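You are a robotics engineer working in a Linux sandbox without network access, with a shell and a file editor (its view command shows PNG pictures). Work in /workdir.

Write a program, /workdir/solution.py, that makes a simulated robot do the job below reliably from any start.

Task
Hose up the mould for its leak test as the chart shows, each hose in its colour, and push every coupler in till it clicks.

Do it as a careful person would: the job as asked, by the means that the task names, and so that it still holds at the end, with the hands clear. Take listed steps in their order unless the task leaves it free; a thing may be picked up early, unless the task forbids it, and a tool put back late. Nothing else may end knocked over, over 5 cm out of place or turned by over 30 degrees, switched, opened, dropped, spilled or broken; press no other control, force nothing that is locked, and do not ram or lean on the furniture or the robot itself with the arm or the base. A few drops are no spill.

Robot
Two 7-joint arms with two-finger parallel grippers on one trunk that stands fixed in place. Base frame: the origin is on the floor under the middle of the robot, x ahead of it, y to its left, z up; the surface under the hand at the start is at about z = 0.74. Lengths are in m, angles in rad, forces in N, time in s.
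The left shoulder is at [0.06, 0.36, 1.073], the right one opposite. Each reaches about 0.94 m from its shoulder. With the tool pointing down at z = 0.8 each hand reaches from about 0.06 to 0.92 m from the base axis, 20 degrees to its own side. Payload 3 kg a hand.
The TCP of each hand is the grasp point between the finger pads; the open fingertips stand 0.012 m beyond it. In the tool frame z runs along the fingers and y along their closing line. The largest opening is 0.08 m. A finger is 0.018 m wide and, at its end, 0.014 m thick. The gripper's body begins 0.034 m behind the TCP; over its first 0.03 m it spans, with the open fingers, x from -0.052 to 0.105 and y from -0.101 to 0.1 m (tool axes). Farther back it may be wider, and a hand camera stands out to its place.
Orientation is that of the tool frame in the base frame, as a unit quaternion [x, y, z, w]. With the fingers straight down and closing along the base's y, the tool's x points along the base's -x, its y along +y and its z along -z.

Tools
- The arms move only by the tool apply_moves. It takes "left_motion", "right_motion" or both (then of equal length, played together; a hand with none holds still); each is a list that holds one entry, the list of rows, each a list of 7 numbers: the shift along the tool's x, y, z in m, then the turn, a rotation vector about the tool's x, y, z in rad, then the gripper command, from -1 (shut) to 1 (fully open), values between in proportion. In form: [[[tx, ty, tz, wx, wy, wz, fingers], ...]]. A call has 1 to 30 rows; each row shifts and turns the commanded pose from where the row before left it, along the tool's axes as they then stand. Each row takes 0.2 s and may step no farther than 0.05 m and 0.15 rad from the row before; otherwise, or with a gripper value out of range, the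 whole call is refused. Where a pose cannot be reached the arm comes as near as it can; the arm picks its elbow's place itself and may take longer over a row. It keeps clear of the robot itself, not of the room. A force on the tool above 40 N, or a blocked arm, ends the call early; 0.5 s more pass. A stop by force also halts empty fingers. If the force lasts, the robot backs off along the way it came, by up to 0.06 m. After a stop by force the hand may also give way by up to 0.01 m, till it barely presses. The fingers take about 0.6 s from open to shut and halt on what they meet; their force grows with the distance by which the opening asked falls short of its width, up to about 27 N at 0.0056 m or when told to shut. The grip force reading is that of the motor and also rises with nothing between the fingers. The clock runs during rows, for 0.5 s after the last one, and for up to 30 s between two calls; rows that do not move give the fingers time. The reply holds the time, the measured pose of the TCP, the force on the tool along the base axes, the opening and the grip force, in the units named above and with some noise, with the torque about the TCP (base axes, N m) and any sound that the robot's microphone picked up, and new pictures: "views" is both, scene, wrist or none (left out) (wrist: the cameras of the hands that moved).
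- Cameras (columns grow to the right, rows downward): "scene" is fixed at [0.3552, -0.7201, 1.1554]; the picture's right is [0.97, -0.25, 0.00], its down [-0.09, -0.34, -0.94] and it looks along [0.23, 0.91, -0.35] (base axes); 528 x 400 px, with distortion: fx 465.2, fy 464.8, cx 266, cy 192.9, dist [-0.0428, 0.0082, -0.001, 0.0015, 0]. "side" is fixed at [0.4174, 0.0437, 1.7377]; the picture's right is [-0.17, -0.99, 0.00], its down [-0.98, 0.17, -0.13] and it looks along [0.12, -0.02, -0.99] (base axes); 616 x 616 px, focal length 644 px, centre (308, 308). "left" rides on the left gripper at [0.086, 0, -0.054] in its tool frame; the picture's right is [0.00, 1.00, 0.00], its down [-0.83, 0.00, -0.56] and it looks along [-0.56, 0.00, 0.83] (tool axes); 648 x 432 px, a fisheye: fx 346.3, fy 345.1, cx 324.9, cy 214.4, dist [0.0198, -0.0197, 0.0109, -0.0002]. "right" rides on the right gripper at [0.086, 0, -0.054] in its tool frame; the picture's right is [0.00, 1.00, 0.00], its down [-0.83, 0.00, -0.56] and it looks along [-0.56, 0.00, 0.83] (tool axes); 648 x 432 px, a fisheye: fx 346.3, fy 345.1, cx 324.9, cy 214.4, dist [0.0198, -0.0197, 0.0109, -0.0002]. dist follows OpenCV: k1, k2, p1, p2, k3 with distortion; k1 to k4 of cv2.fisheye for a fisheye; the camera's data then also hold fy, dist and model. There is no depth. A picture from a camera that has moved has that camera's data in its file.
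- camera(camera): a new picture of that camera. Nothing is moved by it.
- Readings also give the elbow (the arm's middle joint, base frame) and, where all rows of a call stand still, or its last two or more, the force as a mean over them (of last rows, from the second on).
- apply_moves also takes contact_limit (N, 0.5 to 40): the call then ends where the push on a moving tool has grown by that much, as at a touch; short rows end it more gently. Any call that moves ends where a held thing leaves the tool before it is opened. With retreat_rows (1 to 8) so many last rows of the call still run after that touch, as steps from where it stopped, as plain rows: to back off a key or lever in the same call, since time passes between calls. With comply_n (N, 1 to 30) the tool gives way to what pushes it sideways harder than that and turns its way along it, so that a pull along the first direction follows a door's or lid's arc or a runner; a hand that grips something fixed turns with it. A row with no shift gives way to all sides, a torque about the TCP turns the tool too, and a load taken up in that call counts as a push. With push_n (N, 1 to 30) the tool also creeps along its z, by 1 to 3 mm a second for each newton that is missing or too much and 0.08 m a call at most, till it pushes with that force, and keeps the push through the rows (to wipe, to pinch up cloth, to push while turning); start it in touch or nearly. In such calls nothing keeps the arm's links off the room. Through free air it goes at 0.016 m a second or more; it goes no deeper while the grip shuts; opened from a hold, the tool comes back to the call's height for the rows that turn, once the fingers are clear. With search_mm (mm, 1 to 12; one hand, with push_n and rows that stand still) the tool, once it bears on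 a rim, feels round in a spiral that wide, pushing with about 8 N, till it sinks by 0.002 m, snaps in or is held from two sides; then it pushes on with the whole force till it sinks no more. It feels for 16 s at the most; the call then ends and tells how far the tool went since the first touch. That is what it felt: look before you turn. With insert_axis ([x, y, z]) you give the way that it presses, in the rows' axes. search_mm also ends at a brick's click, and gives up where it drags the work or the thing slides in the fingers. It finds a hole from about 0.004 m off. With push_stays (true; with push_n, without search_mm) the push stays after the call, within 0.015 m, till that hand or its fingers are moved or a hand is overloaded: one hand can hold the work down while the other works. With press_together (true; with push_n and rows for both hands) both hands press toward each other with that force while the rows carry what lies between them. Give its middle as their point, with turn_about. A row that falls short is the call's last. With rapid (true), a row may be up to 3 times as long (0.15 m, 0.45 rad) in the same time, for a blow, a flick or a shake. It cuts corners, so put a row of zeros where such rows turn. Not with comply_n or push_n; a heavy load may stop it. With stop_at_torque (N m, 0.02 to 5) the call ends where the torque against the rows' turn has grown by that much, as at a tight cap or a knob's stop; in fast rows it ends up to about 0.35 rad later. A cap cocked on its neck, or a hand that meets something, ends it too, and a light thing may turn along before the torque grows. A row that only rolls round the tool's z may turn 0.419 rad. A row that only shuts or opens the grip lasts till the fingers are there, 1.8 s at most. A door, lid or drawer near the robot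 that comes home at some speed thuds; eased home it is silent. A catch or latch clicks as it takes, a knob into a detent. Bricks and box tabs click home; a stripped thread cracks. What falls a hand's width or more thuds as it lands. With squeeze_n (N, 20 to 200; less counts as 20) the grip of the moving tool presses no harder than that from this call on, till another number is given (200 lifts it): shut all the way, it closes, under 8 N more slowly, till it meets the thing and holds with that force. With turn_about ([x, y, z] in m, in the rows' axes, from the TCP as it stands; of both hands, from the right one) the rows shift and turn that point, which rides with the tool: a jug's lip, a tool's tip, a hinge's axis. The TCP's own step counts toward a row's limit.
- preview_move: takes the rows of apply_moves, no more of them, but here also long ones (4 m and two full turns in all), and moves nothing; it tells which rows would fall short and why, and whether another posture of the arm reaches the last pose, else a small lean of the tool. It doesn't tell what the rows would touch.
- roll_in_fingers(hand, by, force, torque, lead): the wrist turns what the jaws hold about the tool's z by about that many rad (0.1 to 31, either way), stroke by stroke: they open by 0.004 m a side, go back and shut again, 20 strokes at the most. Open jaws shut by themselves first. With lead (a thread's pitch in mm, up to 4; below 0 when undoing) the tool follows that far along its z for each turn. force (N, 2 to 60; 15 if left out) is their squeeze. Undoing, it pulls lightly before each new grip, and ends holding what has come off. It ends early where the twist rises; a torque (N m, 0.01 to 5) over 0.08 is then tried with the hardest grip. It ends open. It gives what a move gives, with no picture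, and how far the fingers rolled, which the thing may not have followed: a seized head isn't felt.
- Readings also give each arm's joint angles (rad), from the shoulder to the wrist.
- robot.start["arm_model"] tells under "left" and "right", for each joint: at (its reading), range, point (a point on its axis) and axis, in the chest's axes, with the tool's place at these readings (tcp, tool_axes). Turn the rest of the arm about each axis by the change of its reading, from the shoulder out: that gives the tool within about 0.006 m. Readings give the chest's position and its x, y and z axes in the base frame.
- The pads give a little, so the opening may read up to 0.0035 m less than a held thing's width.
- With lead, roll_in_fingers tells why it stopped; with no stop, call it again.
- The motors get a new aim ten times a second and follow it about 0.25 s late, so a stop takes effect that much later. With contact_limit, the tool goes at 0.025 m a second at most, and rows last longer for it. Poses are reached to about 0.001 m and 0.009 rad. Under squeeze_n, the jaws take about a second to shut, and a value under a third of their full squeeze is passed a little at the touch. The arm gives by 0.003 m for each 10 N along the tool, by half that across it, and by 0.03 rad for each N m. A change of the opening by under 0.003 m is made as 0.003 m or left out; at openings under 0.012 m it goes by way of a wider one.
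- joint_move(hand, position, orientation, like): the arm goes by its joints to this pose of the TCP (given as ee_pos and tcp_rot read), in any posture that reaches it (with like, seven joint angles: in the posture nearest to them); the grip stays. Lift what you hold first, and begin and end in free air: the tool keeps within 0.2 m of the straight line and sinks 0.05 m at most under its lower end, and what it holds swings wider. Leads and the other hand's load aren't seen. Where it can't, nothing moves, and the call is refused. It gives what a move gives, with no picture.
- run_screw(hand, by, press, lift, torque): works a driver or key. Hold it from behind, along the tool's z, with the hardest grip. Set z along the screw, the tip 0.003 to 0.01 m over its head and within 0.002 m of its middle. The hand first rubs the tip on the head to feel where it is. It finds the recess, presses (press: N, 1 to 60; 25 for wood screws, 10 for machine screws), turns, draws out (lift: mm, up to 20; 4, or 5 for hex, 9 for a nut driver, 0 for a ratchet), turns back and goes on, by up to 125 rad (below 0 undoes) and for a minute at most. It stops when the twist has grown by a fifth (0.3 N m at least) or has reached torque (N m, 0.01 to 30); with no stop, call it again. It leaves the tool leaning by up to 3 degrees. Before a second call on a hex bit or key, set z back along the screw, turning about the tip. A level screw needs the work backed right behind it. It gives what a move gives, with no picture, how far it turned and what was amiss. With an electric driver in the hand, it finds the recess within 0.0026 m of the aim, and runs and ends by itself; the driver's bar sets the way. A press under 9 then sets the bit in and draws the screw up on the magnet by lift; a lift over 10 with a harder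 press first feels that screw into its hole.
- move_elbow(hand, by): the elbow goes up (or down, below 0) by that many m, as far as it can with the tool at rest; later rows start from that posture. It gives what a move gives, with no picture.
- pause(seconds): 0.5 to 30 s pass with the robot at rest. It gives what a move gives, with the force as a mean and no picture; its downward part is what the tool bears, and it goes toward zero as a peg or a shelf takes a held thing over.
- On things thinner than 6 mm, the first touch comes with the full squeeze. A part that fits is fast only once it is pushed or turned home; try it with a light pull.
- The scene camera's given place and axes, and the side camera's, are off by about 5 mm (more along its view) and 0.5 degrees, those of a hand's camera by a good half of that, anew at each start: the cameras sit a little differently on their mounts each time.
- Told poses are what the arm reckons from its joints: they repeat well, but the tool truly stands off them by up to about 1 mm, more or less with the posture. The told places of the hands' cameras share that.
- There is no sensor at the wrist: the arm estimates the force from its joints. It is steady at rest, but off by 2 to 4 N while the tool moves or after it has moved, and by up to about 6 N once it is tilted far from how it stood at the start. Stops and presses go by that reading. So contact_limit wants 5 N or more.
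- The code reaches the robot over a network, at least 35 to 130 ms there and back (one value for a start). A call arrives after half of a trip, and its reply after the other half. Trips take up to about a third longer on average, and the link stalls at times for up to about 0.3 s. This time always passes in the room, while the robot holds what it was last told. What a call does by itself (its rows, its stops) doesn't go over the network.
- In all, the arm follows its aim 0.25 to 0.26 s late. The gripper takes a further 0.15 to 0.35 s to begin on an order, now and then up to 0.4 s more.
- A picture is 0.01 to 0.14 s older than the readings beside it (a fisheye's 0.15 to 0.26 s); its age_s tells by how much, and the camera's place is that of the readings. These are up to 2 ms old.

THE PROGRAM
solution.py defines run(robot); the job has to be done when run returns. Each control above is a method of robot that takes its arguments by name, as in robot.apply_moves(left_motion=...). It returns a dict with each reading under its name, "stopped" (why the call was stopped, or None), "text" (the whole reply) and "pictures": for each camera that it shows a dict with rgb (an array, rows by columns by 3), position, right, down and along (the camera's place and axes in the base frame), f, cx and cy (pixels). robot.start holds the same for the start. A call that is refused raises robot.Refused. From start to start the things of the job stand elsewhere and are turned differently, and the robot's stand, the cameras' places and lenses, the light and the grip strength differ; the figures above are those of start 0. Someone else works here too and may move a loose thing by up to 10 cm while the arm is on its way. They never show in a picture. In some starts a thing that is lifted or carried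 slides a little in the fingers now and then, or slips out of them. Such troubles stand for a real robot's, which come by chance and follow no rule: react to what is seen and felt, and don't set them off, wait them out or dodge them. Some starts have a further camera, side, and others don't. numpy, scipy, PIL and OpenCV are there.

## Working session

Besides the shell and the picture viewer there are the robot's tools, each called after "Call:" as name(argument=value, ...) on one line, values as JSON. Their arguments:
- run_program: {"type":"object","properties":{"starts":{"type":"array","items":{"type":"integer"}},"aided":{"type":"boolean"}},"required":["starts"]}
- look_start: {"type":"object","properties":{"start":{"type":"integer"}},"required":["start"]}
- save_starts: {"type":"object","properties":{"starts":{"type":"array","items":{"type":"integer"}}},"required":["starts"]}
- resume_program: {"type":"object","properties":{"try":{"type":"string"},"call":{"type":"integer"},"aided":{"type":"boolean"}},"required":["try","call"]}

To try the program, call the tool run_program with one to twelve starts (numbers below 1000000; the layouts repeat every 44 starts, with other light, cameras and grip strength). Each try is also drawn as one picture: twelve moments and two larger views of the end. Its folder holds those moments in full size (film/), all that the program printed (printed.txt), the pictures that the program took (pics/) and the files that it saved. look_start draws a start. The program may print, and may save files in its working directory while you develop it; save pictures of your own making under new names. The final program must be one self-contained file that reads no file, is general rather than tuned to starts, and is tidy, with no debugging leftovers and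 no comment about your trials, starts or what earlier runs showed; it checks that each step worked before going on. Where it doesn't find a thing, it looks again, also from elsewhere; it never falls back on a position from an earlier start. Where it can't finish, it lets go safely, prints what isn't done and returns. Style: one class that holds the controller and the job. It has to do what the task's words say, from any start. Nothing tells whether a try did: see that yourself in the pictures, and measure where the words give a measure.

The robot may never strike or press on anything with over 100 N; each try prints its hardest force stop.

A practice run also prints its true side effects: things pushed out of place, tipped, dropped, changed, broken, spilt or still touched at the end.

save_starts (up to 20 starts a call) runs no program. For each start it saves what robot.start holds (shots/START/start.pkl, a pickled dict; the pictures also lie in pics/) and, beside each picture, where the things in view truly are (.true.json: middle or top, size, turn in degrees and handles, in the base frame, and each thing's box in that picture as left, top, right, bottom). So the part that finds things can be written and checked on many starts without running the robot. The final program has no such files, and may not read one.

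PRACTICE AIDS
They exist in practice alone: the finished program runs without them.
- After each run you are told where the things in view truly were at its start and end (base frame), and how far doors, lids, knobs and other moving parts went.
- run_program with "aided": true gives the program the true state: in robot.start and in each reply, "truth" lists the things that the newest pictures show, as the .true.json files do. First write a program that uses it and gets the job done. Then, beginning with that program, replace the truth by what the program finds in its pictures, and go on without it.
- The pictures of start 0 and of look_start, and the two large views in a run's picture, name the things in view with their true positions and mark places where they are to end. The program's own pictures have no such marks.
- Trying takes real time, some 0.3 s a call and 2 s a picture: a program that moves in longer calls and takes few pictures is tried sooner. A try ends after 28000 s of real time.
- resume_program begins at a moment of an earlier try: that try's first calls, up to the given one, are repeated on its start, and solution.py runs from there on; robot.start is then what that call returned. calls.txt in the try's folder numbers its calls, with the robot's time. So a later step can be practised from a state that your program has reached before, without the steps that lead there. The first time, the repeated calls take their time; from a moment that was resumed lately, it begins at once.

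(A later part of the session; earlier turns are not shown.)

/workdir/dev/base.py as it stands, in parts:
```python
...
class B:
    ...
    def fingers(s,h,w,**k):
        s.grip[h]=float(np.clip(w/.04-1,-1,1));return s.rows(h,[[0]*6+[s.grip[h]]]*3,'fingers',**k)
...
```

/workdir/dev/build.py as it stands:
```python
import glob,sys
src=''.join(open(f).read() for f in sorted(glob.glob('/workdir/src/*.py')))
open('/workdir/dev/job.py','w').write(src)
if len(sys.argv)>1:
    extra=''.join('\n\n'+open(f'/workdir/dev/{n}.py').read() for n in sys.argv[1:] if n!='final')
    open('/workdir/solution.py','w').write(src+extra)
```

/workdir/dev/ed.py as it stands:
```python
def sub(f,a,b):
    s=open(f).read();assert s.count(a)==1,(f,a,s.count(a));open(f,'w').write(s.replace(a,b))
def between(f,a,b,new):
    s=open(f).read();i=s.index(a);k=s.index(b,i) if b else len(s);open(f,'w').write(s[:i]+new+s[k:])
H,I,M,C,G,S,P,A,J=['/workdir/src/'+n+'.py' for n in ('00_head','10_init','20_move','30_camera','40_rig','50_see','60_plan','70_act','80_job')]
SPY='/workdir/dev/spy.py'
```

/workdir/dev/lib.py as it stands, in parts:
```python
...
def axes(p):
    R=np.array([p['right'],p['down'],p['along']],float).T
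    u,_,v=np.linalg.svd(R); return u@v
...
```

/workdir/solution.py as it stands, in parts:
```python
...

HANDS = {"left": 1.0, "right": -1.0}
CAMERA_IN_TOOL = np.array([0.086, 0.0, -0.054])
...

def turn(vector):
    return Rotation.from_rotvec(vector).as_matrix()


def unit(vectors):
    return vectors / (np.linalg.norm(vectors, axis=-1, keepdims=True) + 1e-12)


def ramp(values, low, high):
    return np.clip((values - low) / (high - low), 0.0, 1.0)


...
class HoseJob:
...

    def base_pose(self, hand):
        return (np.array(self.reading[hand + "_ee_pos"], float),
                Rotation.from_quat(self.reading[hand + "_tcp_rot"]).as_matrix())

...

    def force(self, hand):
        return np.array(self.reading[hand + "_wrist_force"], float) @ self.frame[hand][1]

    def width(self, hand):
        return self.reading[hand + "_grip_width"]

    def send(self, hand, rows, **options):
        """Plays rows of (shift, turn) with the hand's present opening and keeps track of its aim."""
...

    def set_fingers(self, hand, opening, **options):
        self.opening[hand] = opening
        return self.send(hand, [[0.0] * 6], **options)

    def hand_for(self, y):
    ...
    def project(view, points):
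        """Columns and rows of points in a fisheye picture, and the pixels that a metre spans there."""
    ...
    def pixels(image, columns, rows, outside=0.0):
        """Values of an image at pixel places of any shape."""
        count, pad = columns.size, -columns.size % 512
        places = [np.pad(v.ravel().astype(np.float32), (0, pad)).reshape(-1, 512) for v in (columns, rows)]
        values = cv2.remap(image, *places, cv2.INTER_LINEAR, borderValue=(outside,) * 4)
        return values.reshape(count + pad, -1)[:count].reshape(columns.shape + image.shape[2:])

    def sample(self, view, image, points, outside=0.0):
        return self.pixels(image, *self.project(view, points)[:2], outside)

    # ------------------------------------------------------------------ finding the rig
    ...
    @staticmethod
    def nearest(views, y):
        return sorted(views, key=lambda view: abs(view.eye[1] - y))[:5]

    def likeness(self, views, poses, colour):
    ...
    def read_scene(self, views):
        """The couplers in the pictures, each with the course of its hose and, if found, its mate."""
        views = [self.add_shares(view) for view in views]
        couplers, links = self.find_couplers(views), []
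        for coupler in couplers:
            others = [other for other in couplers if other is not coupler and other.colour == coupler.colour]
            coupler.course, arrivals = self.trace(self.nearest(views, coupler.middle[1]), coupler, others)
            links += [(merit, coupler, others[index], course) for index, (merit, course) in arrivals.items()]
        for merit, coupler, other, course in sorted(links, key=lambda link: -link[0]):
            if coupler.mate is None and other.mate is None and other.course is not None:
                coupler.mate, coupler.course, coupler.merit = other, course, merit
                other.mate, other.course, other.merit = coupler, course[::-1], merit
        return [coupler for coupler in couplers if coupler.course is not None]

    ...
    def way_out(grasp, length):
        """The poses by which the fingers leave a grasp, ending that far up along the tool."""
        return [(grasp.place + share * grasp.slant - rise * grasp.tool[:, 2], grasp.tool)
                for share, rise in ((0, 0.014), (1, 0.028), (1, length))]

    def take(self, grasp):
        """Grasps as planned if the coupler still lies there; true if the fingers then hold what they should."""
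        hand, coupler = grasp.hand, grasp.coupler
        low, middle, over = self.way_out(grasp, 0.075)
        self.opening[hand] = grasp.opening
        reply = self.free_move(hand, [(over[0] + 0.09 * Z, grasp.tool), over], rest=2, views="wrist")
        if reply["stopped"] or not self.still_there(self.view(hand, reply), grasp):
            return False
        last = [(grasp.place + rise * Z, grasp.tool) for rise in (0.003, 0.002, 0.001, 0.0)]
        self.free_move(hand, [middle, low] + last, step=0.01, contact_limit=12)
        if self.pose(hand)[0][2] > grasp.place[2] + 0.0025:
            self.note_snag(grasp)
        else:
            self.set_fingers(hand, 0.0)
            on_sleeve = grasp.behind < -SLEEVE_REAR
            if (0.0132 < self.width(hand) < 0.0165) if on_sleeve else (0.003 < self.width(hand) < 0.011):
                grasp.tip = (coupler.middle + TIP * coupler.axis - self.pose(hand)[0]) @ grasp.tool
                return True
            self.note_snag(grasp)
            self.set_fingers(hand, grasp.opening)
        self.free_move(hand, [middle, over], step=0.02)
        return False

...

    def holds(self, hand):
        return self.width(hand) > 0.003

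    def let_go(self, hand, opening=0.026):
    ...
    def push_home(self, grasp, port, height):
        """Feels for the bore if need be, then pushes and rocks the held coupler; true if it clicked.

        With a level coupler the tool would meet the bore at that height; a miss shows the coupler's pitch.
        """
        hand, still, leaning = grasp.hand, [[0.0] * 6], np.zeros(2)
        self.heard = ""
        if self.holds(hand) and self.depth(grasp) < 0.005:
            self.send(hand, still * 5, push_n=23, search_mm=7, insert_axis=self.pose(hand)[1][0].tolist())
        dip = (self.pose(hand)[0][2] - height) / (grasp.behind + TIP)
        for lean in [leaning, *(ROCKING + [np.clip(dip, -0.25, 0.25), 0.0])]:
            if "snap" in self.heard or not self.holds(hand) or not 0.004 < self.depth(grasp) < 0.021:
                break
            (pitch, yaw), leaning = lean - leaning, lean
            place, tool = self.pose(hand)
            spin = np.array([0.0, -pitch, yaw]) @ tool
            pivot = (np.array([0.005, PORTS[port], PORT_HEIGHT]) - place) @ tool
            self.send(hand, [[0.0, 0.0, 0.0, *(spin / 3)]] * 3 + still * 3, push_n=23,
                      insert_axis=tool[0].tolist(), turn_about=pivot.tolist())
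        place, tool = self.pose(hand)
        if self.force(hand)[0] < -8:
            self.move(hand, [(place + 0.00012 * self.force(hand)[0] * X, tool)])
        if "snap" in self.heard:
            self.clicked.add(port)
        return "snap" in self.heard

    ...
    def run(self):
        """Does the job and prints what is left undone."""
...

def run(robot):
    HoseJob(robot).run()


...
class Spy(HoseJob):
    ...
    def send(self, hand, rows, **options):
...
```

View /workdir/tmp/a.png

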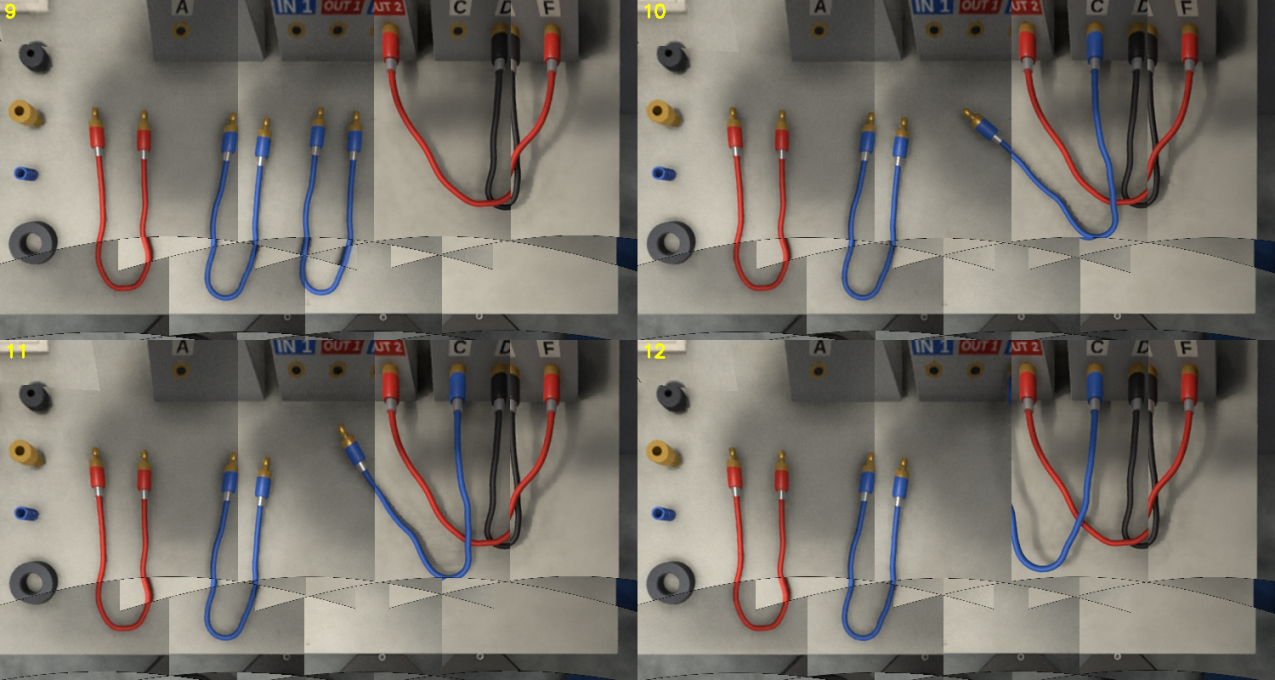

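```bash
cd /workdir/dev && python3 - <<'E'
from ed import *
sub(A,'''        hand, still, leaning = grasp.hand, [[0.0] * 6], np.zeros(2)
        self.heard = ""
''','''        hand, still, leaning = grasp.hand, [[0.0] * 6], np.zeros(2)
''')
sub(A,'''        hand, coupler = grasp.hand, grasp.coupler
        low, middle, over = self.way_out(grasp, 0.075)
''','''        hand, coupler, self.heard = grasp.hand, grasp.coupler, ""
        low, middle, over = self.way_out(grasp, 0.075)
''')
E
python3 build.py final; cd ..; python3 -m pyflakes solution.py 2>&1 | head; python3 -m pycodestyle --max-line-length=120 solution.py 2>&1 | head; awk 'length>120{print FILENAME": "FNR": "length}' solution.py; wc solution.py; grep -n "#" solution.py | cut -c1-150; grep -n -B2 -A1 -e "# -----" solution.py | head -40; python3 - <<'E'
import ast,re
s=open('/workdir/solution.py').read();t=ast.parse(s)
names=[n.name for n in ast.walk(t) if isinstance(n,ast.FunctionDef)]+[n.id for a in t.body if isinstance(a,ast.Assign) for n in ast.walk(a.targets[0]) if isinstance(n,ast.Name)]
print('used once:',[n for n in names if len(re.findall(r'\b'+n+r'\b',s))<2])
print('no doc:',[n.name for n in ast.walk(t) if isinstance(n,ast.FunctionDef) and not ast.get_docstring(n)])
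print([ (a,len(re.findall(r'\.'+a+r'\b',s))) for a in ('merit','score','tip','behind','slant','lift','lane')])
E
```

```text
python3.13: No module named pyflakes
python3.13: No module named pycodestyle
 1047  6834 57618 solution.py
16:# The chart's hoses in the order of work, from right to left. Each is plugged into its first port, and
17:# its loose end is laid down at `wait`, clear of the hoses before it, to be taken to the second port.
18:# Till its turn comes a hose belongs in its `lane`, with its first end at `spot`, where no plugged
19:# hose will cover it. `lift` is the height at which its first end is carried.
28:# The rig: place of each port along the faces, and the blocks as (right end, left end, height).
36:# A coupler, along its axis from its middle toward its tip.
46:# Distances behind a coupler's middle at which it is taken, the best first.
49:# Spots on and around a coupler: place along it, distance from its axis (both in mm), angle from the
50:# side that faces the camera, and how much the hose's colour and brass there speak for a coupler.
66:# Pitches and yaws, in turn, by which a coupler that binds in its bore is rocked under the push.
69:# Points on the outline of a hand and its camera, in tool axes.
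124:    # ------------------------------------------------------------------ moving
211:    # ------------------------------------------------------------------ cameras
266:    # ------------------------------------------------------------------ finding the rig
392:    # ------------------------------------------------------------------ seeing hoses and couplers
449:            # Flat on the table a coupler can only dip, and light from above makes its tip seem higher.
580:    # ------------------------------------------------------------------ choosing a grasp
665:    # ------------------------------------------------------------------ handling a hose
827:            # Held by its leg a hose rolls in the fingers, and its other end hangs straight down, not beside it.
860:    # ------------------------------------------------------------------ the job
122-        self.aim = {hand: self.base_pose(hand) for hand in HANDS}
123-
124:    # ------------------------------------------------------------------ moving
125-
--
209-            except self.robot.Refused:
210-                pass
211:    # ------------------------------------------------------------------ cameras
212-
--
264-        return self.pixels(image, *self.project(view, points)[:2], outside)
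265-
266:    # ------------------------------------------------------------------ finding the rig
267-
--
390-        return fitting >= 14
391-
392:    # ------------------------------------------------------------------ seeing hoses and couplers
393-
--
578-        return self.read_scene(views)
579-
580:    # ------------------------------------------------------------------ choosing a grasp
581-
--
663-                               opening=opening, slant=slant * tool[:, 1])
664-
665:    # ------------------------------------------------------------------ handling a hose
666-
--
858-            self.park(hand)
859-
860:    # ------------------------------------------------------------------ the job
861-
used once: ['__init__', 'SLEEVE_FRONT']
no doc: ['turn', 'unit', 'ramp', 'run', '__init__', 'base_pose', 'force', 'width', 'set_fingers', 'sample', 'nearest', 'holds', 'frame_of', 'misses', 'residuals']
[('merit', 2), ('score', 3), ('tip', 2), ('behind', 12), ('slant', 1), ('lift', 1), ('lane', 1)]
```

```bash
cd /workdir/dev && python3 - <<'E'
from ed import *
between(H,'# A coupler, along its axis','# Spots on and around','''# A coupler, along its axis from its middle toward its tip, and the place of that middle once it is home.
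REAR, SLEEVE_REAR, COLLAR_FRONT, TIP = -0.028, -0.018, 0.012, 0.028
SLEEVE_RADIUS, FERRULE_RADIUS, NIPPLE_RADIUS = 0.008, 0.005, 0.004
SEATED = -0.013

# A hose, the step by which it is traced, and how far apart its ends come to lie when it is laid down.
COLOURS = ("red", "blue", "black")
HOSE_RADIUS, HOSE_LENGTH, TRACE_STEP, HANGING_GAP = 0.0033, 0.336, 0.007, 0.06

# Distances behind a coupler's middle at which it is taken, the best first, and the most a grasp may cost.
ON_SLEEVE, ON_LEG, ON_HOSE = (0.009, 0.012, 0.006), np.arange(0.032, 0.15, 0.009), np.arange(0.032, 0.24, 0.009)
CLEAR_GRASP = 2.2

''')
sub(H,'''HANDS = {"left"''','''# The robot: each hand's side, its camera, the left shoulder, a good posture and the tool's working heights.
HANDS = {"left"''')
sub(H,'''def turn(vector):
''','''def turn(vector):
    """The matrix of a rotation vector."""
''')
sub(H,'''def unit(vectors):
''','''def unit(vectors):
    """The vectors scaled to length 1."""
''')
sub(H,'''def ramp(values, low, high):
''','''def ramp(values, low, high):
    """Goes from 0 at low to 1 at high, and stays there beyond them."""
''')
sub(M,'''    def base_pose(self, hand):
''','''    def base_pose(self, hand):
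        """Measured place and axes of the tool in the base frame."""
''')
sub(M,'''    def force(self, hand):
''','''    def force(self, hand):
        """The force on the tool along the rig's axes."""
''')
sub(M,'''    def width(self, hand):
''','''    def width(self, hand):
        """The measured opening of the fingers."""
''')
sub(M,'''    def set_fingers(self, hand, opening, **options):
        self.opening[hand] = opening
        return self.send(hand, [[0.0] * 6], **options)
''','''    def set_fingers(self, hand, opening):
        """Opens or shuts the fingers with the arm at rest."""
        self.opening[hand] = opening
        self.send(hand, [[0.0] * 6])
''')
s=open(M).read()
s=s.replace('''            except self.robot.Refused:
                pass
''','''            except self.robot.Refused:
                print(f"The {hand} arm keeps its posture.")
''')
open(M,'w').write(s.rstrip('\n')+'\n\n')
sub(C,'''    def sample(self, view, image, points, outside=0.0):
        return self.pixels(image, *self.project(view, points)[:2], outside)
''','''    def sample(self, view, image, points):
        """Values of one of a view's images where it shows these points."""
        return self.pixels(image, *self.project(view, points)[:2])
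''')
sub(S,'''    def nearest(views, y):
''','''    def nearest(views, y):
        """The views taken nearest to a place along the rig."""
''')
sub(S,'''        for merit, coupler, other, course in sorted(links''','''        for _, coupler, other, course in sorted(links''')
sub(S,'''                coupler.mate, coupler.course, coupler.merit = other, course, merit
                other.mate, other.course, other.merit = coupler, course[::-1], merit
''','''                coupler.mate, coupler.course = other, course
                other.mate, other.course = coupler, course[::-1]
''')
sub(A,'''    def holds(self, hand):
''','''    def holds(self, hand):
        """Whether the shut fingers have something between them."""
''')
sub(J,'''def run(robot):
''','''def run(robot):
    """Hoses up the mould."""
''')
s=open(SPY).read().replace("c.merit","0");open(SPY,'w').write(s)
E
grep -n "self.sample(\|set_fingers(" ../src/*.py | cut -c1-170; python3 build.py final; cd ..; python3 -c "import ast;ast.parse(open('solution.py').read())"; awk 'length>120{print FILENAME": "FNR": "length}' solution.py; sed -n '28,82p' solution.py
```

```text
../src/20_move.py:67:    def set_fingers(self, hand, opening):
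../src/40_rig.py:11:            ring, outer = (np.array([self.sample(view, -view.cold, grid + PORT_HEIGHT * Z + radius * way)
../src/40_rig.py:13:            middle = self.sample(view, -view.cold, grid + PORT_HEIGHT * Z)
../src/40_rig.py:17:            blue = np.maximum(blue, np.clip(self.sample(view, view.cold - view.warm, labels) / 0.5, 0, 1))
../src/40_rig.py:18:            red = np.maximum(red, np.clip(self.sample(view, view.warm, labels) / 0.4 - 0.5, 0, 1))
../src/70_act.py:22:            self.set_fingers(hand, 0.0)
../src/70_act.py:28:            self.set_fingers(hand, grasp.opening)
../src/70_act.py:56:        self.set_fingers(hand, opening)
# The rig: place of each port along the faces, and the blocks as (right end, left end, height).
PORTS = {"A": 0.21, "B": 0.14, "IN 1": 0.07, "OUT 1": 0.03, "IN 2": -0.01, "OUT 2": -0.05,
         "C": -0.115, "D": -0.155, "E": -0.195, "F": -0.235}
PORT_HEIGHT = 0.042
LABEL_HEIGHT = 0.068
BLOCKS = ((0.11, 0.24, 0.09), (-0.07, 0.09, 0.076), (-0.26, -0.09, 0.09))
TABLE_LEVEL = 0.74

# A coupler, along its axis from its middle toward its tip, and the place of that middle once it is home.
REAR, SLEEVE_REAR, COLLAR_FRONT, TIP = -0.028, -0.018, 0.012, 0.028
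SLEEVE_RADIUS, FERRULE_RADIUS, NIPPLE_RADIUS = 0.008, 0.005, 0.004
SEATED = -0.013

# A hose, the step by which it is traced, and how far apart its ends come to lie when it is laid down.
COLOURS = ("red", "blue", "black")
HOSE_RADIUS, HOSE_LENGTH, TRACE_STEP, HANGING_GAP = 0.0033, 0.336, 0.007, 0.06

# Distances behind a coupler's middle at which it is taken, the best first, and the most a grasp may cost.
ON_SLEEVE, ON_LEG, ON_HOSE = (0.009, 0.012, 0.006), np.arange(0.032, 0.15, 0.009), np.arange(0.032, 0.24, 0.009)
CLEAR_GRASP = 2.2

# Spots on and around a coupler: place along it, distance from its axis (both in mm), angle from the
# side that faces the camera, and how much the hose's colour and brass there speak for a coupler.
COUPLER_SPOTS = np.array(
    [(s, r, a, w, 0) for s in (-15, -9, -3, 1) for a in (-90, 90) for r, w in ((6.3, 1), (9.7, -0.7))]
    + [(s, 7.8, a, w, -w) for s, w in ((2.3, 0.7), (5.8, -0.7)) for a in (-50, 0, 50)]
    + [(-16, 8, -50, 1, 0), (-16, 8, 50, 1, 0), (-22, 5, 0, -1, 0), (-25, 5, 0, -1, 0), (-32, 0, 0, 1, 0)]
    + [(s, r, a, 0, w) for s in (7, 10) for a in (-90, 90) for r, w in ((5.5, 1), (9, -0.7))]
    + [(s, r, a, 0, w) for s in (19, 23) for a in (-90, 90) for r, w in ((2.3, 1), (5.8, -0.7))]
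    + [(16, 0, 0, 0, 1), (25.5, 0, 0, 0, 1), (30.5, 0, 0, 0, -1)]) * [0.001, 0.001, np.pi / 180, 1, 1]

# The robot: each hand's side, its camera, the left shoulder, a good posture and the tool's working heights.
HANDS = {"left": 1.0, "right": -1.0}
CAMERA_IN_TOOL = np.array([0.086, 0.0, -0.054])
CAMERA_DIP = 0.974
SHOULDER = np.array([0.06, 0.36, 1.073])
ELBOW_UP = [0.0, 0.2, 0.0, 2.0, 0.0, 1.0, 0.0]
GRASP_HEIGHT, CARRY_HEIGHT, HANGING_HEIGHT = 0.0165, 0.075, 0.33

# Pitches and yaws, in turn, by which a coupler that binds in its bore is rocked under the push.
ROCKING = np.radians([(0, 0), (2, 0), (-2, 0), (0, 2), (0, -2), (4, 0), (2, 2), (2, -2), (-2, -2), (-2, 2), (-4, 0)])

# Points on the outline of a hand and its camera, in tool axes.
HAND_OUTLINE = np.array(
    [(x, y, z) for x, z in ((0.021, -0.037), (0.026, -0.055), (0.029, -0.07), (0.032, -0.085))
     for x in (-x, x) for y in np.linspace(-0.107, 0.107, 15)]
    + [(x, y, z) for x, z in ((-0.0525, -0.0455), (-0.04, -0.0455), (-0.0525, -0.06), (0.04, -0.045),
                              (0.055, -0.047), (0.07, -0.05), (0.088, -0.049), (0.099, -0.056), (0.109, -0.064))
       for y in (-0.016, 0.0, 0.016)])
X, Y, Z = np.eye(3)


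def turn(vector):
    """The matrix of a rotation vector."""
    return Rotation.from_rotvec(vector).as_matrix()
```

Call:
run_program(starts=[1100,1102,1103,1104,1106,1107,1109,1113,1121,1125])

```text
start 1100: the program ran to its end; ended at 687 s after 281 calls; force stops 0; side effects: none; picture: runs/026_start1100/film.png
truly, at the start (base frame, m): blue hose middle [0.473, 0.055, 0.744]; blue coupler middle [0.582, 0.033, 0.748], turned -112.0 degrees; blue coupler middle [0.566, -0.006, 0.748], turned -112.0 degrees; blue hose middle [0.524, 0.149, 0.744]; blue coupler middle [0.635, 0.161, 0.748], turned -94.0 degrees; blue coupler middle [0.632, 0.119, 0.748], turned -94.0 degrees; red hose middle [0.491, 0.279, 0.744]; red coupler middle [0.599, 0.254, 0.748], turned -114.0 degrees; red coupler middle [0.582, 0.216, 0.748], turned -114.0 degrees; red hose middle [0.528, -0.144, 0.744]; red coupler middle [0.629, -0.098, 0.748], turned -76.0 degrees; red coupler middle [0.639, -0.139, 0.748], turned -76.0 degrees; black hose middle [0.467, -0.225, 0.744]; black coupler middle [0.558, -0.182, 0.748], turned -77.0 degrees; black coupler middle [0.567, -0.223, 0.748], turned -77.0 degrees; guide bush middle [0.62, 0.38, 0.753], turned -90.0 degrees
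truly, at the end (base frame, m): blue hose middle [0.571, -0.063, 0.77]; blue coupler middle [0.678, -0.01, 0.782], turned -90.0 degrees; blue coupler middle [0.678, -0.115, 0.782], turned -90.0 degrees; blue hose middle [0.574, 0.14, 0.767]; blue coupler middle [0.678, 0.21, 0.782], turned -89.0 degrees; blue coupler middle [0.678, 0.07, 0.782], turned -91.0 degrees; red hose middle [0.571, 0.085, 0.77]; red coupler middle [0.678, 0.14, 0.782], turned -90.0 degrees; red coupler middle [0.678, 0.03, 0.782], turned -90.0 degrees; red hose middle [0.579, -0.142, 0.77]; red coupler middle [0.678, -0.05, 0.782], turned -89.0 degrees; red coupler middle [0.678, -0.234, 0.782], turned -92.0 degrees; black hose middle [0.582, -0.173, 0.767]; black coupler middle [0.678, -0.155, 0.782], turned -90.0 degrees; black coupler middle [0.678, -0.195, 0.782], turned -90.0 degrees; guide bush middle [0.62, 0.44, 0.753], turned -90.0 degrees

start 1102: the program ran to its end; ended at 912 s after 361 calls; force stops 0; side effects: none; picture: runs/026_start1102/film.png
truly, at the start (base frame, m): blue hose middle [0.601, -0.068, 0.748]; blue coupler middle [0.711, -0.055, 0.748], turned -92.0 degrees; blue coupler middle [0.71, -0.078, 0.748], turned -85.0 degrees; blue hose middle [0.564, -0.011, 0.746]; blue coupler middle [0.637, 0.071, 0.748], turned -51.0 degrees; blue coupler middle [0.65, 0.055, 0.748], turned -43.0 degrees; red hose middle [0.691, 0.195, 0.744]; red coupler middle [0.783, 0.257, 0.748], turned -67.0 degrees; red coupler middle [0.8, 0.219, 0.748], turned -67.0 degrees; red hose middle [0.601, -0.179, 0.744]; red coupler middle [0.699, -0.128, 0.748], turned -73.0 degrees; red coupler middle [0.711, -0.168, 0.748], turned -73.0 degrees; black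 hose middle [0.554, -0.286, 0.744]; black coupler middle [0.64, -0.236, 0.748], turned -72.0 degrees; black coupler middle [0.653, -0.276, 0.748], turned -72.0 degrees; locating ring middle [0.575, 0.33, 0.745], turned -90.0 degrees
truly, at the end (base frame, m): blue hose middle [0.671, -0.113, 0.769]; blue coupler middle [0.778, -0.06, 0.782], turned -90.0 degrees; blue coupler middle [0.778, -0.165, 0.782], turned -90.0 degrees; blue hose middle [0.674, 0.091, 0.767]; blue coupler middle [0.778, 0.16, 0.782], turned -89.0 degrees; blue coupler middle [0.778, 0.021, 0.782], turned -91.0 degrees; red hose middle [0.671, 0.035, 0.77]; red coupler middle [0.778, 0.09, 0.782], turned -89.0 degrees; red coupler middle [0.778, -0.02, 0.782], turned -90.0 degrees; red hose middle [0.679, -0.193, 0.769]; red coupler middle [0.778, -0.1, 0.782], turned -89.0 degrees; red coupler middle [0.778, -0.284, 0.782], turned -91.0 degrees; black hose middle [0.682, -0.224, 0.767]; black coupler middle [0.778, -0.205, 0.782], turned -90.0 degrees; black coupler middle [0.778, -0.245, 0.782], turned -90.0 degrees; guide bush middle [0.72, 0.39, 0.753], turned -90.0 degrees

start 1103: the program ran to its end; ended at 754 s after 297 calls; force stops 0; side effects: none; picture: runs/026_start1103/film.png
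truly, at the start (base frame, m): blue hose middle [0.617, 0.034, 0.744]; blue coupler middle [0.732, 0.027, 0.748], turned -105.0 degrees; blue coupler middle [0.707, -0.037, 0.748], turned -116.0 degrees; blue hose middle [0.555, 0.117, 0.747]; blue coupler middle [0.667, 0.12, 0.749], turned 105.0 degrees; blue coupler middle [0.652, 0.177, 0.749], turned 111.0 degrees; red hose middle [0.619, 0.307, 0.744]; red coupler middle [0.724, 0.266, 0.748], turned -127.0 degrees; red coupler middle [0.698, 0.233, 0.748], turned -127.0 degrees; red hose middle [0.563, -0.135, 0.744]; red coupler middle [0.66, -0.081, 0.748], turned -72.0 degrees; red coupler middle [0.673, -0.121, 0.748], turned -72.0 degrees; black hose middle [0.61, -0.284, 0.744]; black coupler middle [0.676, -0.209, 0.748], turned -54.0 degrees; black coupler middle [0.701, -0.243, 0.748], turned -54.0 degrees; return spring middle [0.655, 0.385, 0.75], turned -90.0 degrees
truly, at the end (base frame, m): blue hose middle [0.671, -0.064, 0.771]; blue coupler middle [0.778, -0.01, 0.782], turned -89.0 degrees; blue coupler middle [0.778, -0.115, 0.782], turned -90.0 degrees; blue hose middle [0.674, 0.14, 0.772]; blue coupler middle [0.778, 0.07, 0.782], turned 90.0 degrees; blue coupler middle [0.778, 0.21, 0.782], turned 91.0 degrees; red hose middle [0.671, 0.08, 0.772]; red coupler middle [0.778, 0.14, 0.782], turned -90.0 degrees; red coupler middle [0.778, 0.03, 0.782], turned -90.0 degrees; red hose middle [0.679, -0.143, 0.77]; red coupler middle [0.778, -0.05, 0.782], turned -89.0 degrees; red coupler middle [0.778, -0.234, 0.782], turned -91.0 degrees; black hose middle [0.682, -0.173, 0.767]; black coupler middle [0.778, -0.155, 0.782], turned -90.0 degrees; black coupler middle [0.778, -0.195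, 0.782], turned -90.0 degrees; guide bush middle [0.72, 0.44, 0.753], turned -90.0 degrees

start 1104: the program ran to its end; ended at 735 s after 301 calls; force stops 0; side effects: none; picture: runs/026_start1104/film.png
truly, at the start (base frame, m): blue hose middle [0.595, 0.071, 0.746]; blue coupler middle [0.68, 0.143, 0.748], turned -61.0 degrees; blue coupler middle [0.703, 0.104, 0.748], turned -62.0 degrees; blue hose middle [0.55, 0.244, 0.744]; blue coupler middle [0.662, 0.248, 0.748], turned -99.0 degrees; blue coupler middle [0.655, 0.207, 0.748], turned -99.0 degrees; red hose middle [0.561, 0.329, 0.744]; red coupler middle [0.659, 0.38, 0.748], turned -74.0 degrees; red coupler middle [0.671, 0.34, 0.748], turned -74.0 degrees; red hose middle [0.532, 0.069, 0.751]; red coupler middle [0.637, 0.041, 0.749], turned -116.0 degrees; red coupler middle [0.628, 0.016, 0.749], turned -110.0 degrees; black hose middle [0.552, -0.151, 0.744]; black coupler middle [0.641, -0.105, 0.748], turned -75.0 degrees; black coupler middle [0.652, -0.146, 0.748], turned -75.0 degrees; locating ring middle [0.525, 0.48, 0.745], turned -90.0 degrees
truly, at the end (base frame, m): blue hose middle [0.622, 0.037, 0.766]; blue coupler middle [0.728, 0.09, 0.782], turned -89.0 degrees; blue coupler middle [0.728, -0.015, 0.782], turned -90.0 degrees; blue hose middle [0.624, 0.24, 0.767]; blue coupler middle [0.728, 0.31, 0.782], turned -89.0 degrees; blue coupler middle [0.728, 0.17, 0.782], turned -90.0 degrees; red hose middle [0.621, 0.185, 0.77]; red coupler middle [0.728, 0.24, 0.782], turned -90.0 degrees; red coupler middle [0.728, 0.13, 0.782], turned -90.0 degrees; red hose middle [0.513, 0.065, 0.75]; red coupler middle [0.409, 0.034, 0.738],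 turned -67.0 degrees; red coupler middle [0.411, 0.059, 0.739], turned -94.0 degrees; black hose middle [0.631, -0.074, 0.773]; black coupler middle [0.728, -0.055, 0.782], turned -90.0 degrees; black coupler middle [0.728, -0.095, 0.782], turned -90.0 degrees; guide bush middle [0.67, 0.48, 0.753], turned -90.0 degrees
Not done: the red hose from F to OUT 2.

start 1106: the program ran to its end; ended at 844 s after 339 calls; force stops 0; side effects: none; picture: runs/026_start1106/film.png
truly, at the start (base frame, m): blue hose middle [0.526, 0.076, 0.744]; blue coupler middle [0.621, 0.135, 0.748], turned -69.0 degrees; blue coupler middle [0.636, 0.095, 0.748], turned -69.0 degrees; blue hose middle [0.466, 0.21, 0.744]; blue coupler middle [0.572, 0.243, 0.748], turned -83.0 degrees; blue coupler middle [0.577, 0.201, 0.748], turned -83.0 degrees; red hose middle [0.491, 0.285, 0.744]; red coupler middle [0.585, 0.343, 0.748], turned -69.0 degrees; red coupler middle [0.6, 0.304, 0.748], turned -69.0 degrees; red hose middle [0.506, -0.032, 0.744]; red coupler middle [0.611, 0.008, 0.748], turned -79.0 degrees; red coupler middle [0.616, -0.032, 0.748], turned -78.0 degrees; black hose middle [0.608, -0.054, 0.755]; black coupler middle [0.667, -0.132, 0.749], turned -155.0 degrees; black coupler middle [0.646, -0.145, 0.748], turned -146.0 degrees; return spring middle [0.555, 0.485, 0.75], turned -90.0 degrees
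truly, at the end (base frame, m): blue hose middle [0.571, 0.036, 0.771]; blue coupler middle [0.678, 0.09, 0.782], turned -89.0 degrees; blue coupler middle [0.678, -0.015, 0.782], turned -90.0 degrees; blue hose middle [0.574, 0.24, 0.767]; blue coupler middle [0.678, 0.31, 0.782], turned -89.0 degrees; blue coupler middle [0.678, 0.17, 0.782], turned -90.0 degrees; red hose middle [0.571, 0.185, 0.77]; red coupler middle [0.678, 0.24, 0.782], turned -90.0 degrees; red coupler middle [0.678, 0.13, 0.782], turned -90.0 degrees; red hose middle [0.579, -0.043, 0.77]; red coupler middle [0.678, 0.05, 0.782], turned -89.0 degrees; red coupler middle [0.678, -0.135, 0.782], turned -91.0 degrees; black hose middle [0.582, -0.073, 0.767]; black coupler middle [0.678, -0.055, 0.782], turned -90.0 degrees; black coupler middle [0.678, -0.095, 0.782], turned -90.0 degrees; guide bush middle [0.62, 0.48, 0.753], turned -90.0 degrees

start 1107: the program ran to its end; ended at 1412 s after 546 calls; force stops 0; side effects: none; picture: runs/026_start1107/film.png
truly, at the start (base frame, m): blue hose middle [0.628, 0.013, 0.744]; blue coupler middle [0.722, 0.073, 0.748], turned -68.0 degrees; blue coupler middle [0.737, 0.034, 0.748], turned -68.0 degrees; blue hose middle [0.56, 0.137, 0.744]; blue coupler middle [0.669, 0.156, 0.748], turned -91.0 degrees; blue coupler middle [0.669, 0.114, 0.748], turned -91.0 degrees; red hose middle [0.627, 0.23, 0.744]; red coupler middle [0.724, 0.284, 0.748], turned -72.0 degrees; red coupler middle [0.737, 0.244, 0.748], turned -72.0 degrees; red hose middle [0.572, -0.101, 0.751]; red coupler middle [0.65, -0.028, 0.748], turned 138.0 degrees; red coupler middle [0.672, -0.065, 0.748], turned 106.0 degrees; black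 hose middle [0.597, -0.096, 0.748]; black coupler middle [0.691, -0.132, 0.748], turned -124.0 degrees; black coupler middle [0.662, -0.173, 0.748], turned -126.0 degrees; locating ring middle [0.575, 0.43, 0.745], turned -90.0 degrees
truly, at the end (base frame, m): blue hose middle [0.671, -0.014, 0.772]; blue coupler middle [0.778, 0.04, 0.782], turned -90.0 degrees; blue coupler middle [0.778, -0.065, 0.782], turned -90.0 degrees; blue hose middle [0.673, 0.191, 0.766]; blue coupler middle [0.778, 0.26, 0.782], turned -89.0 degrees; blue coupler middle [0.778, 0.121, 0.782], turned -91.0 degrees; red hose middle [0.671, 0.135, 0.769]; red coupler middle [0.778, 0.19, 0.782], turned -90.0 degrees; red coupler middle [0.778, 0.08, 0.782], turned -90.0 degrees; red hose middle [0.679, -0.092, 0.774]; red coupler middle [0.778, -0.184, 0.782], turned 89.0 degrees; red coupler middle [0.778, 0.0, 0.782], turned 91.0 degrees; black hose middle [0.682, -0.125, 0.792]; black coupler middle [0.778, -0.145, 0.782], turned 90.0 degrees; black coupler middle [0.778, -0.105, 0.781], turned 90.0 degrees; guide bush middle [0.72, 0.43, 0.753], turned -90.0 degrees

start 1109: the program ran to its end; ended at 775 s after 321 calls; force stops 0; side effects: none; picture: runs/026_start1109/film.png
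truly, at the start (base frame, m): blue hose middle [0.607, 0.029, 0.744]; blue coupler middle [0.714, 0.061, 0.748], turned -84.0 degrees; blue coupler middle [0.718, 0.02, 0.748], turned -84.0 degrees; blue hose middle [0.623, 0.163, 0.744]; blue coupler middle [0.735, 0.159, 0.748], turned -103.0 degrees; blue coupler middle [0.725, 0.118, 0.748], turned -103.0 degrees; red hose middle [0.638, 0.318, 0.744]; red coupler middle [0.749, 0.314, 0.748], turned -103.0 degrees; red coupler middle [0.739, 0.273, 0.748], turned -103.0 degrees; red hose middle [0.642, -0.131, 0.754]; red coupler middle [0.733, -0.072, 0.748], turned 131.0 degrees; red coupler middle [0.741, -0.095, 0.749], turned 102.0 degrees; black hose middle [0.561, -0.117, 0.748]; black coupler middle [0.655, -0.145, 0.749], turned -118.0 degrees; black coupler middle [0.646, -0.167, 0.748], turned -109.0 degrees; locating ring middle [0.575, 0.43, 0.745], turned -90.0 degrees
truly, at the end (base frame, m): blue hose middle [0.67, -0.014, 0.775]; blue coupler middle [0.778, 0.04, 0.782], turned -90.0 degrees; blue coupler middle [0.778, -0.065, 0.782], turned -90.0 degrees; blue hose middle [0.674, 0.19, 0.767]; blue coupler middle [0.778, 0.26, 0.782], turned -89.0 degrees; blue coupler middle [0.778, 0.12, 0.782], turned -90.0 degrees; red hose middle [0.671, 0.135, 0.77]; red coupler middle [0.778, 0.19, 0.782], turned -90.0 degrees; red coupler middle [0.778, 0.08, 0.782], turned -90.0 degrees; red hose middle [0.678, -0.091, 0.776]; red coupler middle [0.778, -0.184, 0.782], turned 89.0 degrees; red coupler middle [0.778, 0.0, 0.782], turned 91.0 degrees; black hose middle [0.681, -0.124, 0.77]; black coupler middle [0.778, -0.105, 0.782], turned -90.0 degrees; black coupler middle [0.778, -0.145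, 0.782], turned -90.0 degrees; guide bush middle [0.72, 0.43, 0.753], turned -90.0 degrees

start 1113: the program ran to its end; ended at 784 s after 313 calls; force stops 0; side effects: none; picture: runs/026_start1113/film.png
truly, at the start (base frame, m): blue hose middle [0.63, 0.126, 0.748]; blue coupler middle [0.73, 0.083, 0.749], turned -123.0 degrees; blue coupler middle [0.721, 0.06, 0.748], turned -117.0 degrees; blue hose middle [0.608, 0.151, 0.754]; blue coupler middle [0.683, 0.226, 0.749], turned 143.0 degrees; blue coupler middle [0.7, 0.209, 0.748], turned 115.0 degrees; red hose middle [0.639, 0.401, 0.744]; red coupler middle [0.744, 0.364, 0.748], turned -121.0 degrees; red coupler middle [0.722, 0.327, 0.748], turned -121.0 degrees; red hose middle [0.634, -0.009, 0.744]; red coupler middle [0.741, 0.018, 0.748], turned -87.0 degrees; red coupler middle [0.744, -0.024, 0.748], turned -87.0 degrees; black hose middle [0.638, -0.126, 0.744]; black coupler middle [0.721, -0.07, 0.748], turned -69.0 degrees; black coupler middle [0.737, -0.11, 0.748], turned -68.0 degrees; locating ring middle [0.575, 0.48, 0.745], turned -90.0 degrees
truly, at the end (base frame, m): blue hose middle [0.671, 0.036, 0.771]; blue coupler middle [0.778, 0.09, 0.782], turned -90.0 degrees; blue coupler middle [0.778, -0.015, 0.782], turned -90.0 degrees; blue hose middle [0.673, 0.24, 0.772]; blue coupler middle [0.778, 0.171, 0.782], turned 90.0 degrees; blue coupler middle [0.778, 0.31, 0.782], turned 92.0 degrees; red hose middle [0.671, 0.185, 0.772]; red coupler middle [0.778, 0.24, 0.782], turned -90.0 degrees; red coupler middle [0.778, 0.13, 0.782], turned -90.0 degrees; red hose middle [0.678, -0.043, 0.771]; red coupler middle [0.778, 0.05, 0.782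], turned -89.0 degrees; red coupler middle [0.778, -0.134, 0.782], turned -91.0 degrees; black hose middle [0.682, -0.073, 0.768]; black coupler middle [0.778, -0.055, 0.782], turned -90.0 degrees; black coupler middle [0.778, -0.095, 0.782], turned -90.0 degrees; guide bush middle [0.72, 0.48, 0.753], turned -90.0 degrees

start 1121: the program ran to its end; ended at 622 s after 264 calls; force stops 0; side effects: none; picture: runs/026_start1121/film.png
truly, at the start (base frame, m): blue hose middle [0.559, -0.071, 0.744]; blue coupler middle [0.671, -0.064, 0.748], turned -97.0 degrees; blue coupler middle [0.666, -0.105, 0.748], turned -97.0 degrees; blue hose middle [0.574, 0.061, 0.744]; blue coupler middle [0.687, 0.073, 0.748], turned -95.0 degrees; blue coupler middle [0.678, 0.018, 0.748], turned -100.0 degrees; red hose middle [0.559, 0.113, 0.754]; red coupler middle [0.629, 0.19, 0.748], turned 147.0 degrees; red coupler middle [0.648, 0.177, 0.749], turned 117.0 degrees; red hose middle [0.552, -0.171, 0.744]; red coupler middle [0.662, -0.163, 0.748], turned -96.0 degrees; red coupler middle [0.658, -0.204, 0.748], turned -96.0 degrees; black hose middle [0.554, -0.337, 0.744]; black coupler middle [0.644, -0.294, 0.748], turned -76.0 degrees; black coupler middle [0.654, -0.335, 0.748], turned -76.0 degrees; locating ring middle [0.525, 0.28, 0.745], turned -90.0 degrees
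truly, at the end (base frame, m): blue hose middle [0.621, -0.163, 0.77]; blue coupler middle [0.728, -0.11, 0.782], turned -90.0 degrees; blue coupler middle [0.728, -0.215, 0.782], turned -90.0 degrees; blue hose middle [0.623, 0.04, 0.768]; blue coupler middle [0.727, 0.11, 0.782], turned -89.0 degrees; blue coupler middle [0.728, -0.03, 0.782], turned -90.0 degrees; red hose middle [0.621, -0.015, 0.776]; red coupler middle [0.728, -0.07, 0.782], turned 90.0 degrees; red coupler middle [0.728, 0.04, 0.782], turned 90.0 degrees; red hose middle [0.629, -0.242, 0.77]; red coupler middle [0.728, -0.15, 0.782], turned -90.0 degrees; red coupler middle [0.728, -0.334, 0.782], turned -92.0 degrees; black hose middle [0.632, -0.274, 0.767]; black coupler middle [0.728, -0.255, 0.782], turned -90.0 degrees; black coupler middle [0.728, -0.295, 0.781], turned -90.0 degrees; sprue bush middle [0.598, 0.445, 0.759], turned -90.0 degrees

start 1125: the program ran to its end; ended at 787 s after 320 calls; force stops 0; side effects: none; picture: runs/026_start1125/film.png
truly, at the start (base frame, m): blue hose middle [0.565, 0.008, 0.744]; blue coupler middle [0.667, 0.053, 0.748], turned -77.0 degrees; blue coupler middle [0.676, 0.012, 0.748], turned -77.0 degrees; blue hose middle [0.573, 0.191, 0.744]; blue coupler middle [0.684, 0.203, 0.748], turned -95.0 degrees; blue coupler middle [0.681, 0.164, 0.748], turned -93.0 degrees; red hose middle [0.501, 0.296, 0.748]; red coupler middle [0.603, 0.263, 0.75], turned 77.0 degrees; red coupler middle [0.571, 0.216, 0.754], turned 36.0 degrees; red hose middle [0.535, 0.002, 0.754]; red coupler middle [0.634, -0.038, 0.748], turned 76.0 degrees; red coupler middle [0.623, -0.058, 0.749], turned 47.0 degrees; black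 hose middle [0.61, -0.152, 0.759]; black coupler middle [0.651, -0.239, 0.75], turned 61.0 degrees; black coupler middle [0.623, -0.247, 0.748], turned 3.0 degrees; locating ring middle [0.525, 0.43, 0.745], turned -90.0 degrees
truly, at the end (base frame, m): blue hose middle [0.621, -0.014, 0.769]; blue coupler middle [0.728, 0.04, 0.782], turned -90.0 degrees; blue coupler middle [0.728, -0.065, 0.782], turned -90.0 degrees; blue hose middle [0.624, 0.19, 0.767]; blue coupler middle [0.728, 0.26, 0.782], turned -89.0 degrees; blue coupler middle [0.728, 0.12, 0.782], turned -90.0 degrees; red hose middle [0.621, 0.135, 0.774]; red coupler middle [0.728, 0.08, 0.782], turned 90.0 degrees; red coupler middle [0.728, 0.19, 0.781], turned 90.0 degrees; red hose middle [0.629, -0.092, 0.768]; red coupler middle [0.728, 0.0, 0.782], turned -89.0 degrees; red coupler middle [0.727, -0.184, 0.782], turned -92.0 degrees; black hose middle [0.631, -0.126, 0.78]; black coupler middle [0.728, -0.145, 0.782], turned 91.0 degrees; black coupler middle [0.728, -0.105, 0.782], turned 90.0 degrees; guide bush middle [0.67, 0.43, 0.753], turned -90.0 degrees
```

```bash
cd /workdir; cp solution.py tmp/final_026.py; for d in runs/026_*; do echo "$d: $(cat $d/printed.txt | head -3 | tr '\n' '|')"; done
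```

```text
runs/026_start1100: 
runs/026_start1102: 
runs/026_start1103: 
runs/026_start1104: Not done: the red hose from F to OUT 2.|
runs/026_start1106: 
runs/026_start1107: 
runs/026_start1109: 
runs/026_start1113: 
runs/026_start1121: 
runs/026_start1125: 
```

View /workdir/runs/026_start1104/film.png

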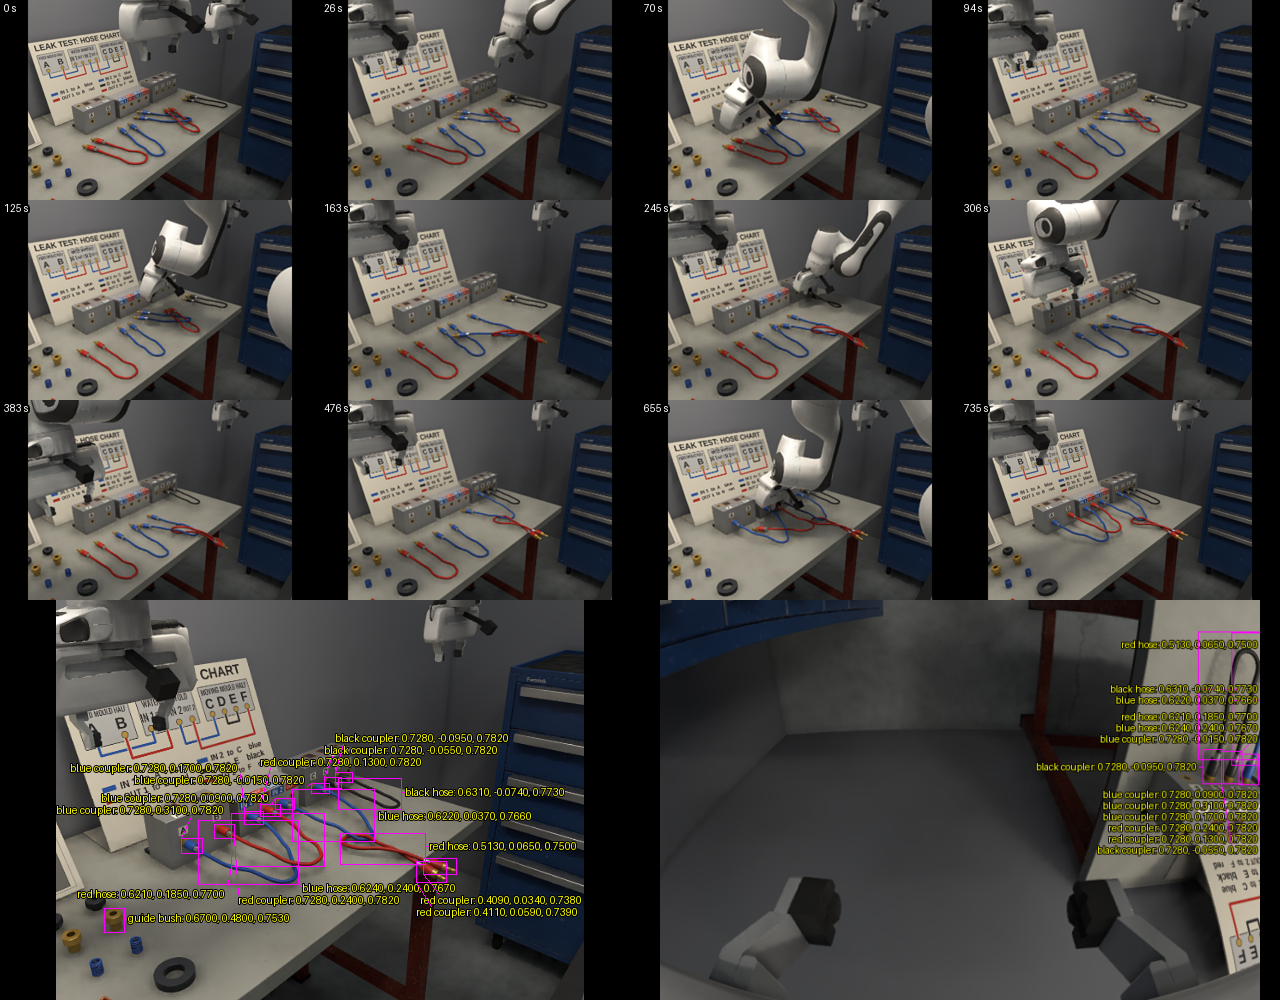

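```bash
cd /workdir/dev && mkdir -p ../tmp/src_026 && cp ../src/* ../tmp/src_026/ && python3 build.py spy; python3 sum.py '016_start4'; grep -E "SURVEY [1-5] |ACT [1-4] " ../runs/016_start4/log.txt | cut -c1-330
```

```text
4:  l1r l2b l3b l4b d5rh l6r D'' E' F'''''' OUT2' C'' IN2'' A'' IN1' OUT1'' B''  => t=889 cycles 17 []
SURVEY 1 call 29 t=61 10 bla(-88,-246,8 y16 p-0 s0.78)~bla(-99,-206,8 y15 p-1 s0.79)m0.29 | red(-110,-84,8 y-19 p-4 s0.88)~red(-102,-59,8 y-24 p-7 s0.86)m0.56 | blu(-36,5,8 y29 p0 s0.82)~blu(-59,44,8 y30 p0 s0.83)m0.42 | blu(-82,107,8 y-9 p0 s0.85)~blu(-76,148,9 y-9 p-0 s0.84)m0.59 | red(-67,240,9 y16 p0 s0.85)~red(-79,281,9 y16
ACT 1 lay_out cost 0.00 l red(-67,240,9 y16 p0 s0.85) b9 at[-75.9 237.9  16.5] yaw16 tilt20 open30 slant0 0.25
SURVEY 2 call 49 t=115 10 bla(-88,-246,8 y16 p0 s0.78)~bla(-99,-205,8 y16 p0 s0.80)m0.34 | red(-110,-84,8 y-19 p-6 s0.86)~red(-102,-59,8 y-24 p-7 s0.86)m0.58 | blu(-36,5,8 y29 p0 s0.82)~blu(-59,44,8 y30 p0 s0.84)m0.46 | blu(-82,107,8 y-9 p-0 s0.85)~blu(-76,148,8 y-9 p0 s0.85)m0.60 | red(-91,249,9 y-1 p0 s0.88)~red(-89,309,9 y6 p
ACT 2 lay_out cost 0.17 l blu(-36,5,8 y29 p0 s0.82) b12 at[-46.6  -1.   16.5] yaw21 tilt20 open30 slant0 0.005
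SURVEY 3 call 69 t=169 9 bla(-89,-246,8 y16 p-1 s0.79)~bla(-99,-205,8 y16 p-0 s0.78)m0.31 | red(-295,-91,8 y-92 p-1 s0.86)~NONE | blu(-87,7,8 y5 p-1 s0.82)~blu(-152,134,13 y48 p-2 s0.83)m0.53 | blu(-84,107,9 y-7 p0 s0.84)~blu(-77,149,9 y-9 p0 s0.84)m0.54 | red(-92,249,9 y-1 p0 s0.87)~red(-90,309,9 y5 p0 s0.86)m0.63
ACT 3 lay_out cost 0.00 l blu(-77,149,9 y-9 p0 s0.84) b9 at[-85.6 149.9  16.5] yaw-9 tilt20 open30 slant0 0.175
SURVEY 4 call 89 t=221 8 bla(-89,-246,8 y16 p0 s0.83)~bla(-100,-206,8 y16 p-0 s0.84)m0.33 | blu(-87,6,8 y8 p-1 s0.84)~blu(-120,94,9 y31 p-4 s0.84)m0.51 | blu(-85,120,8 y-2 p-1 s0.84)~blu(-90,175,8 y1 p0 s0.85)m0.59 | red(-91,249,8 y-1 p0 s0.89)~red(-90,309,9 y6 p0 s0.87)m0.64
ACT 4 lay_out cost 0.00 l blu(-87,6,8 y8 p-1 s0.84) b9 at[-96.3   5.2  16.5] yaw8 tilt19 open30 slant0 0.005
SURVEY 5 call 109 t=273 10 bla(-89,-246,8 y16 p-0 s0.81)~bla(-100,-206,8 y16 p-0 s0.81)m0.31 | red(-253,-109,8 y-77 p-0 s0.83)~red(-231,-101,8 y-50 p-4 s0.86)m0.59 | blu(-89,5,8 y1 p-0 s0.84)~blu(-96,80,8 y14 p0 s0.85)m0.58 | blu(-85,120,8 y-2 p-0 s0.83)~blu(-90,175,8 y2 p0 s0.83)m0.57 | red(-91,249,8 y-1 p-0 s0.86)~red(-89,309,
```

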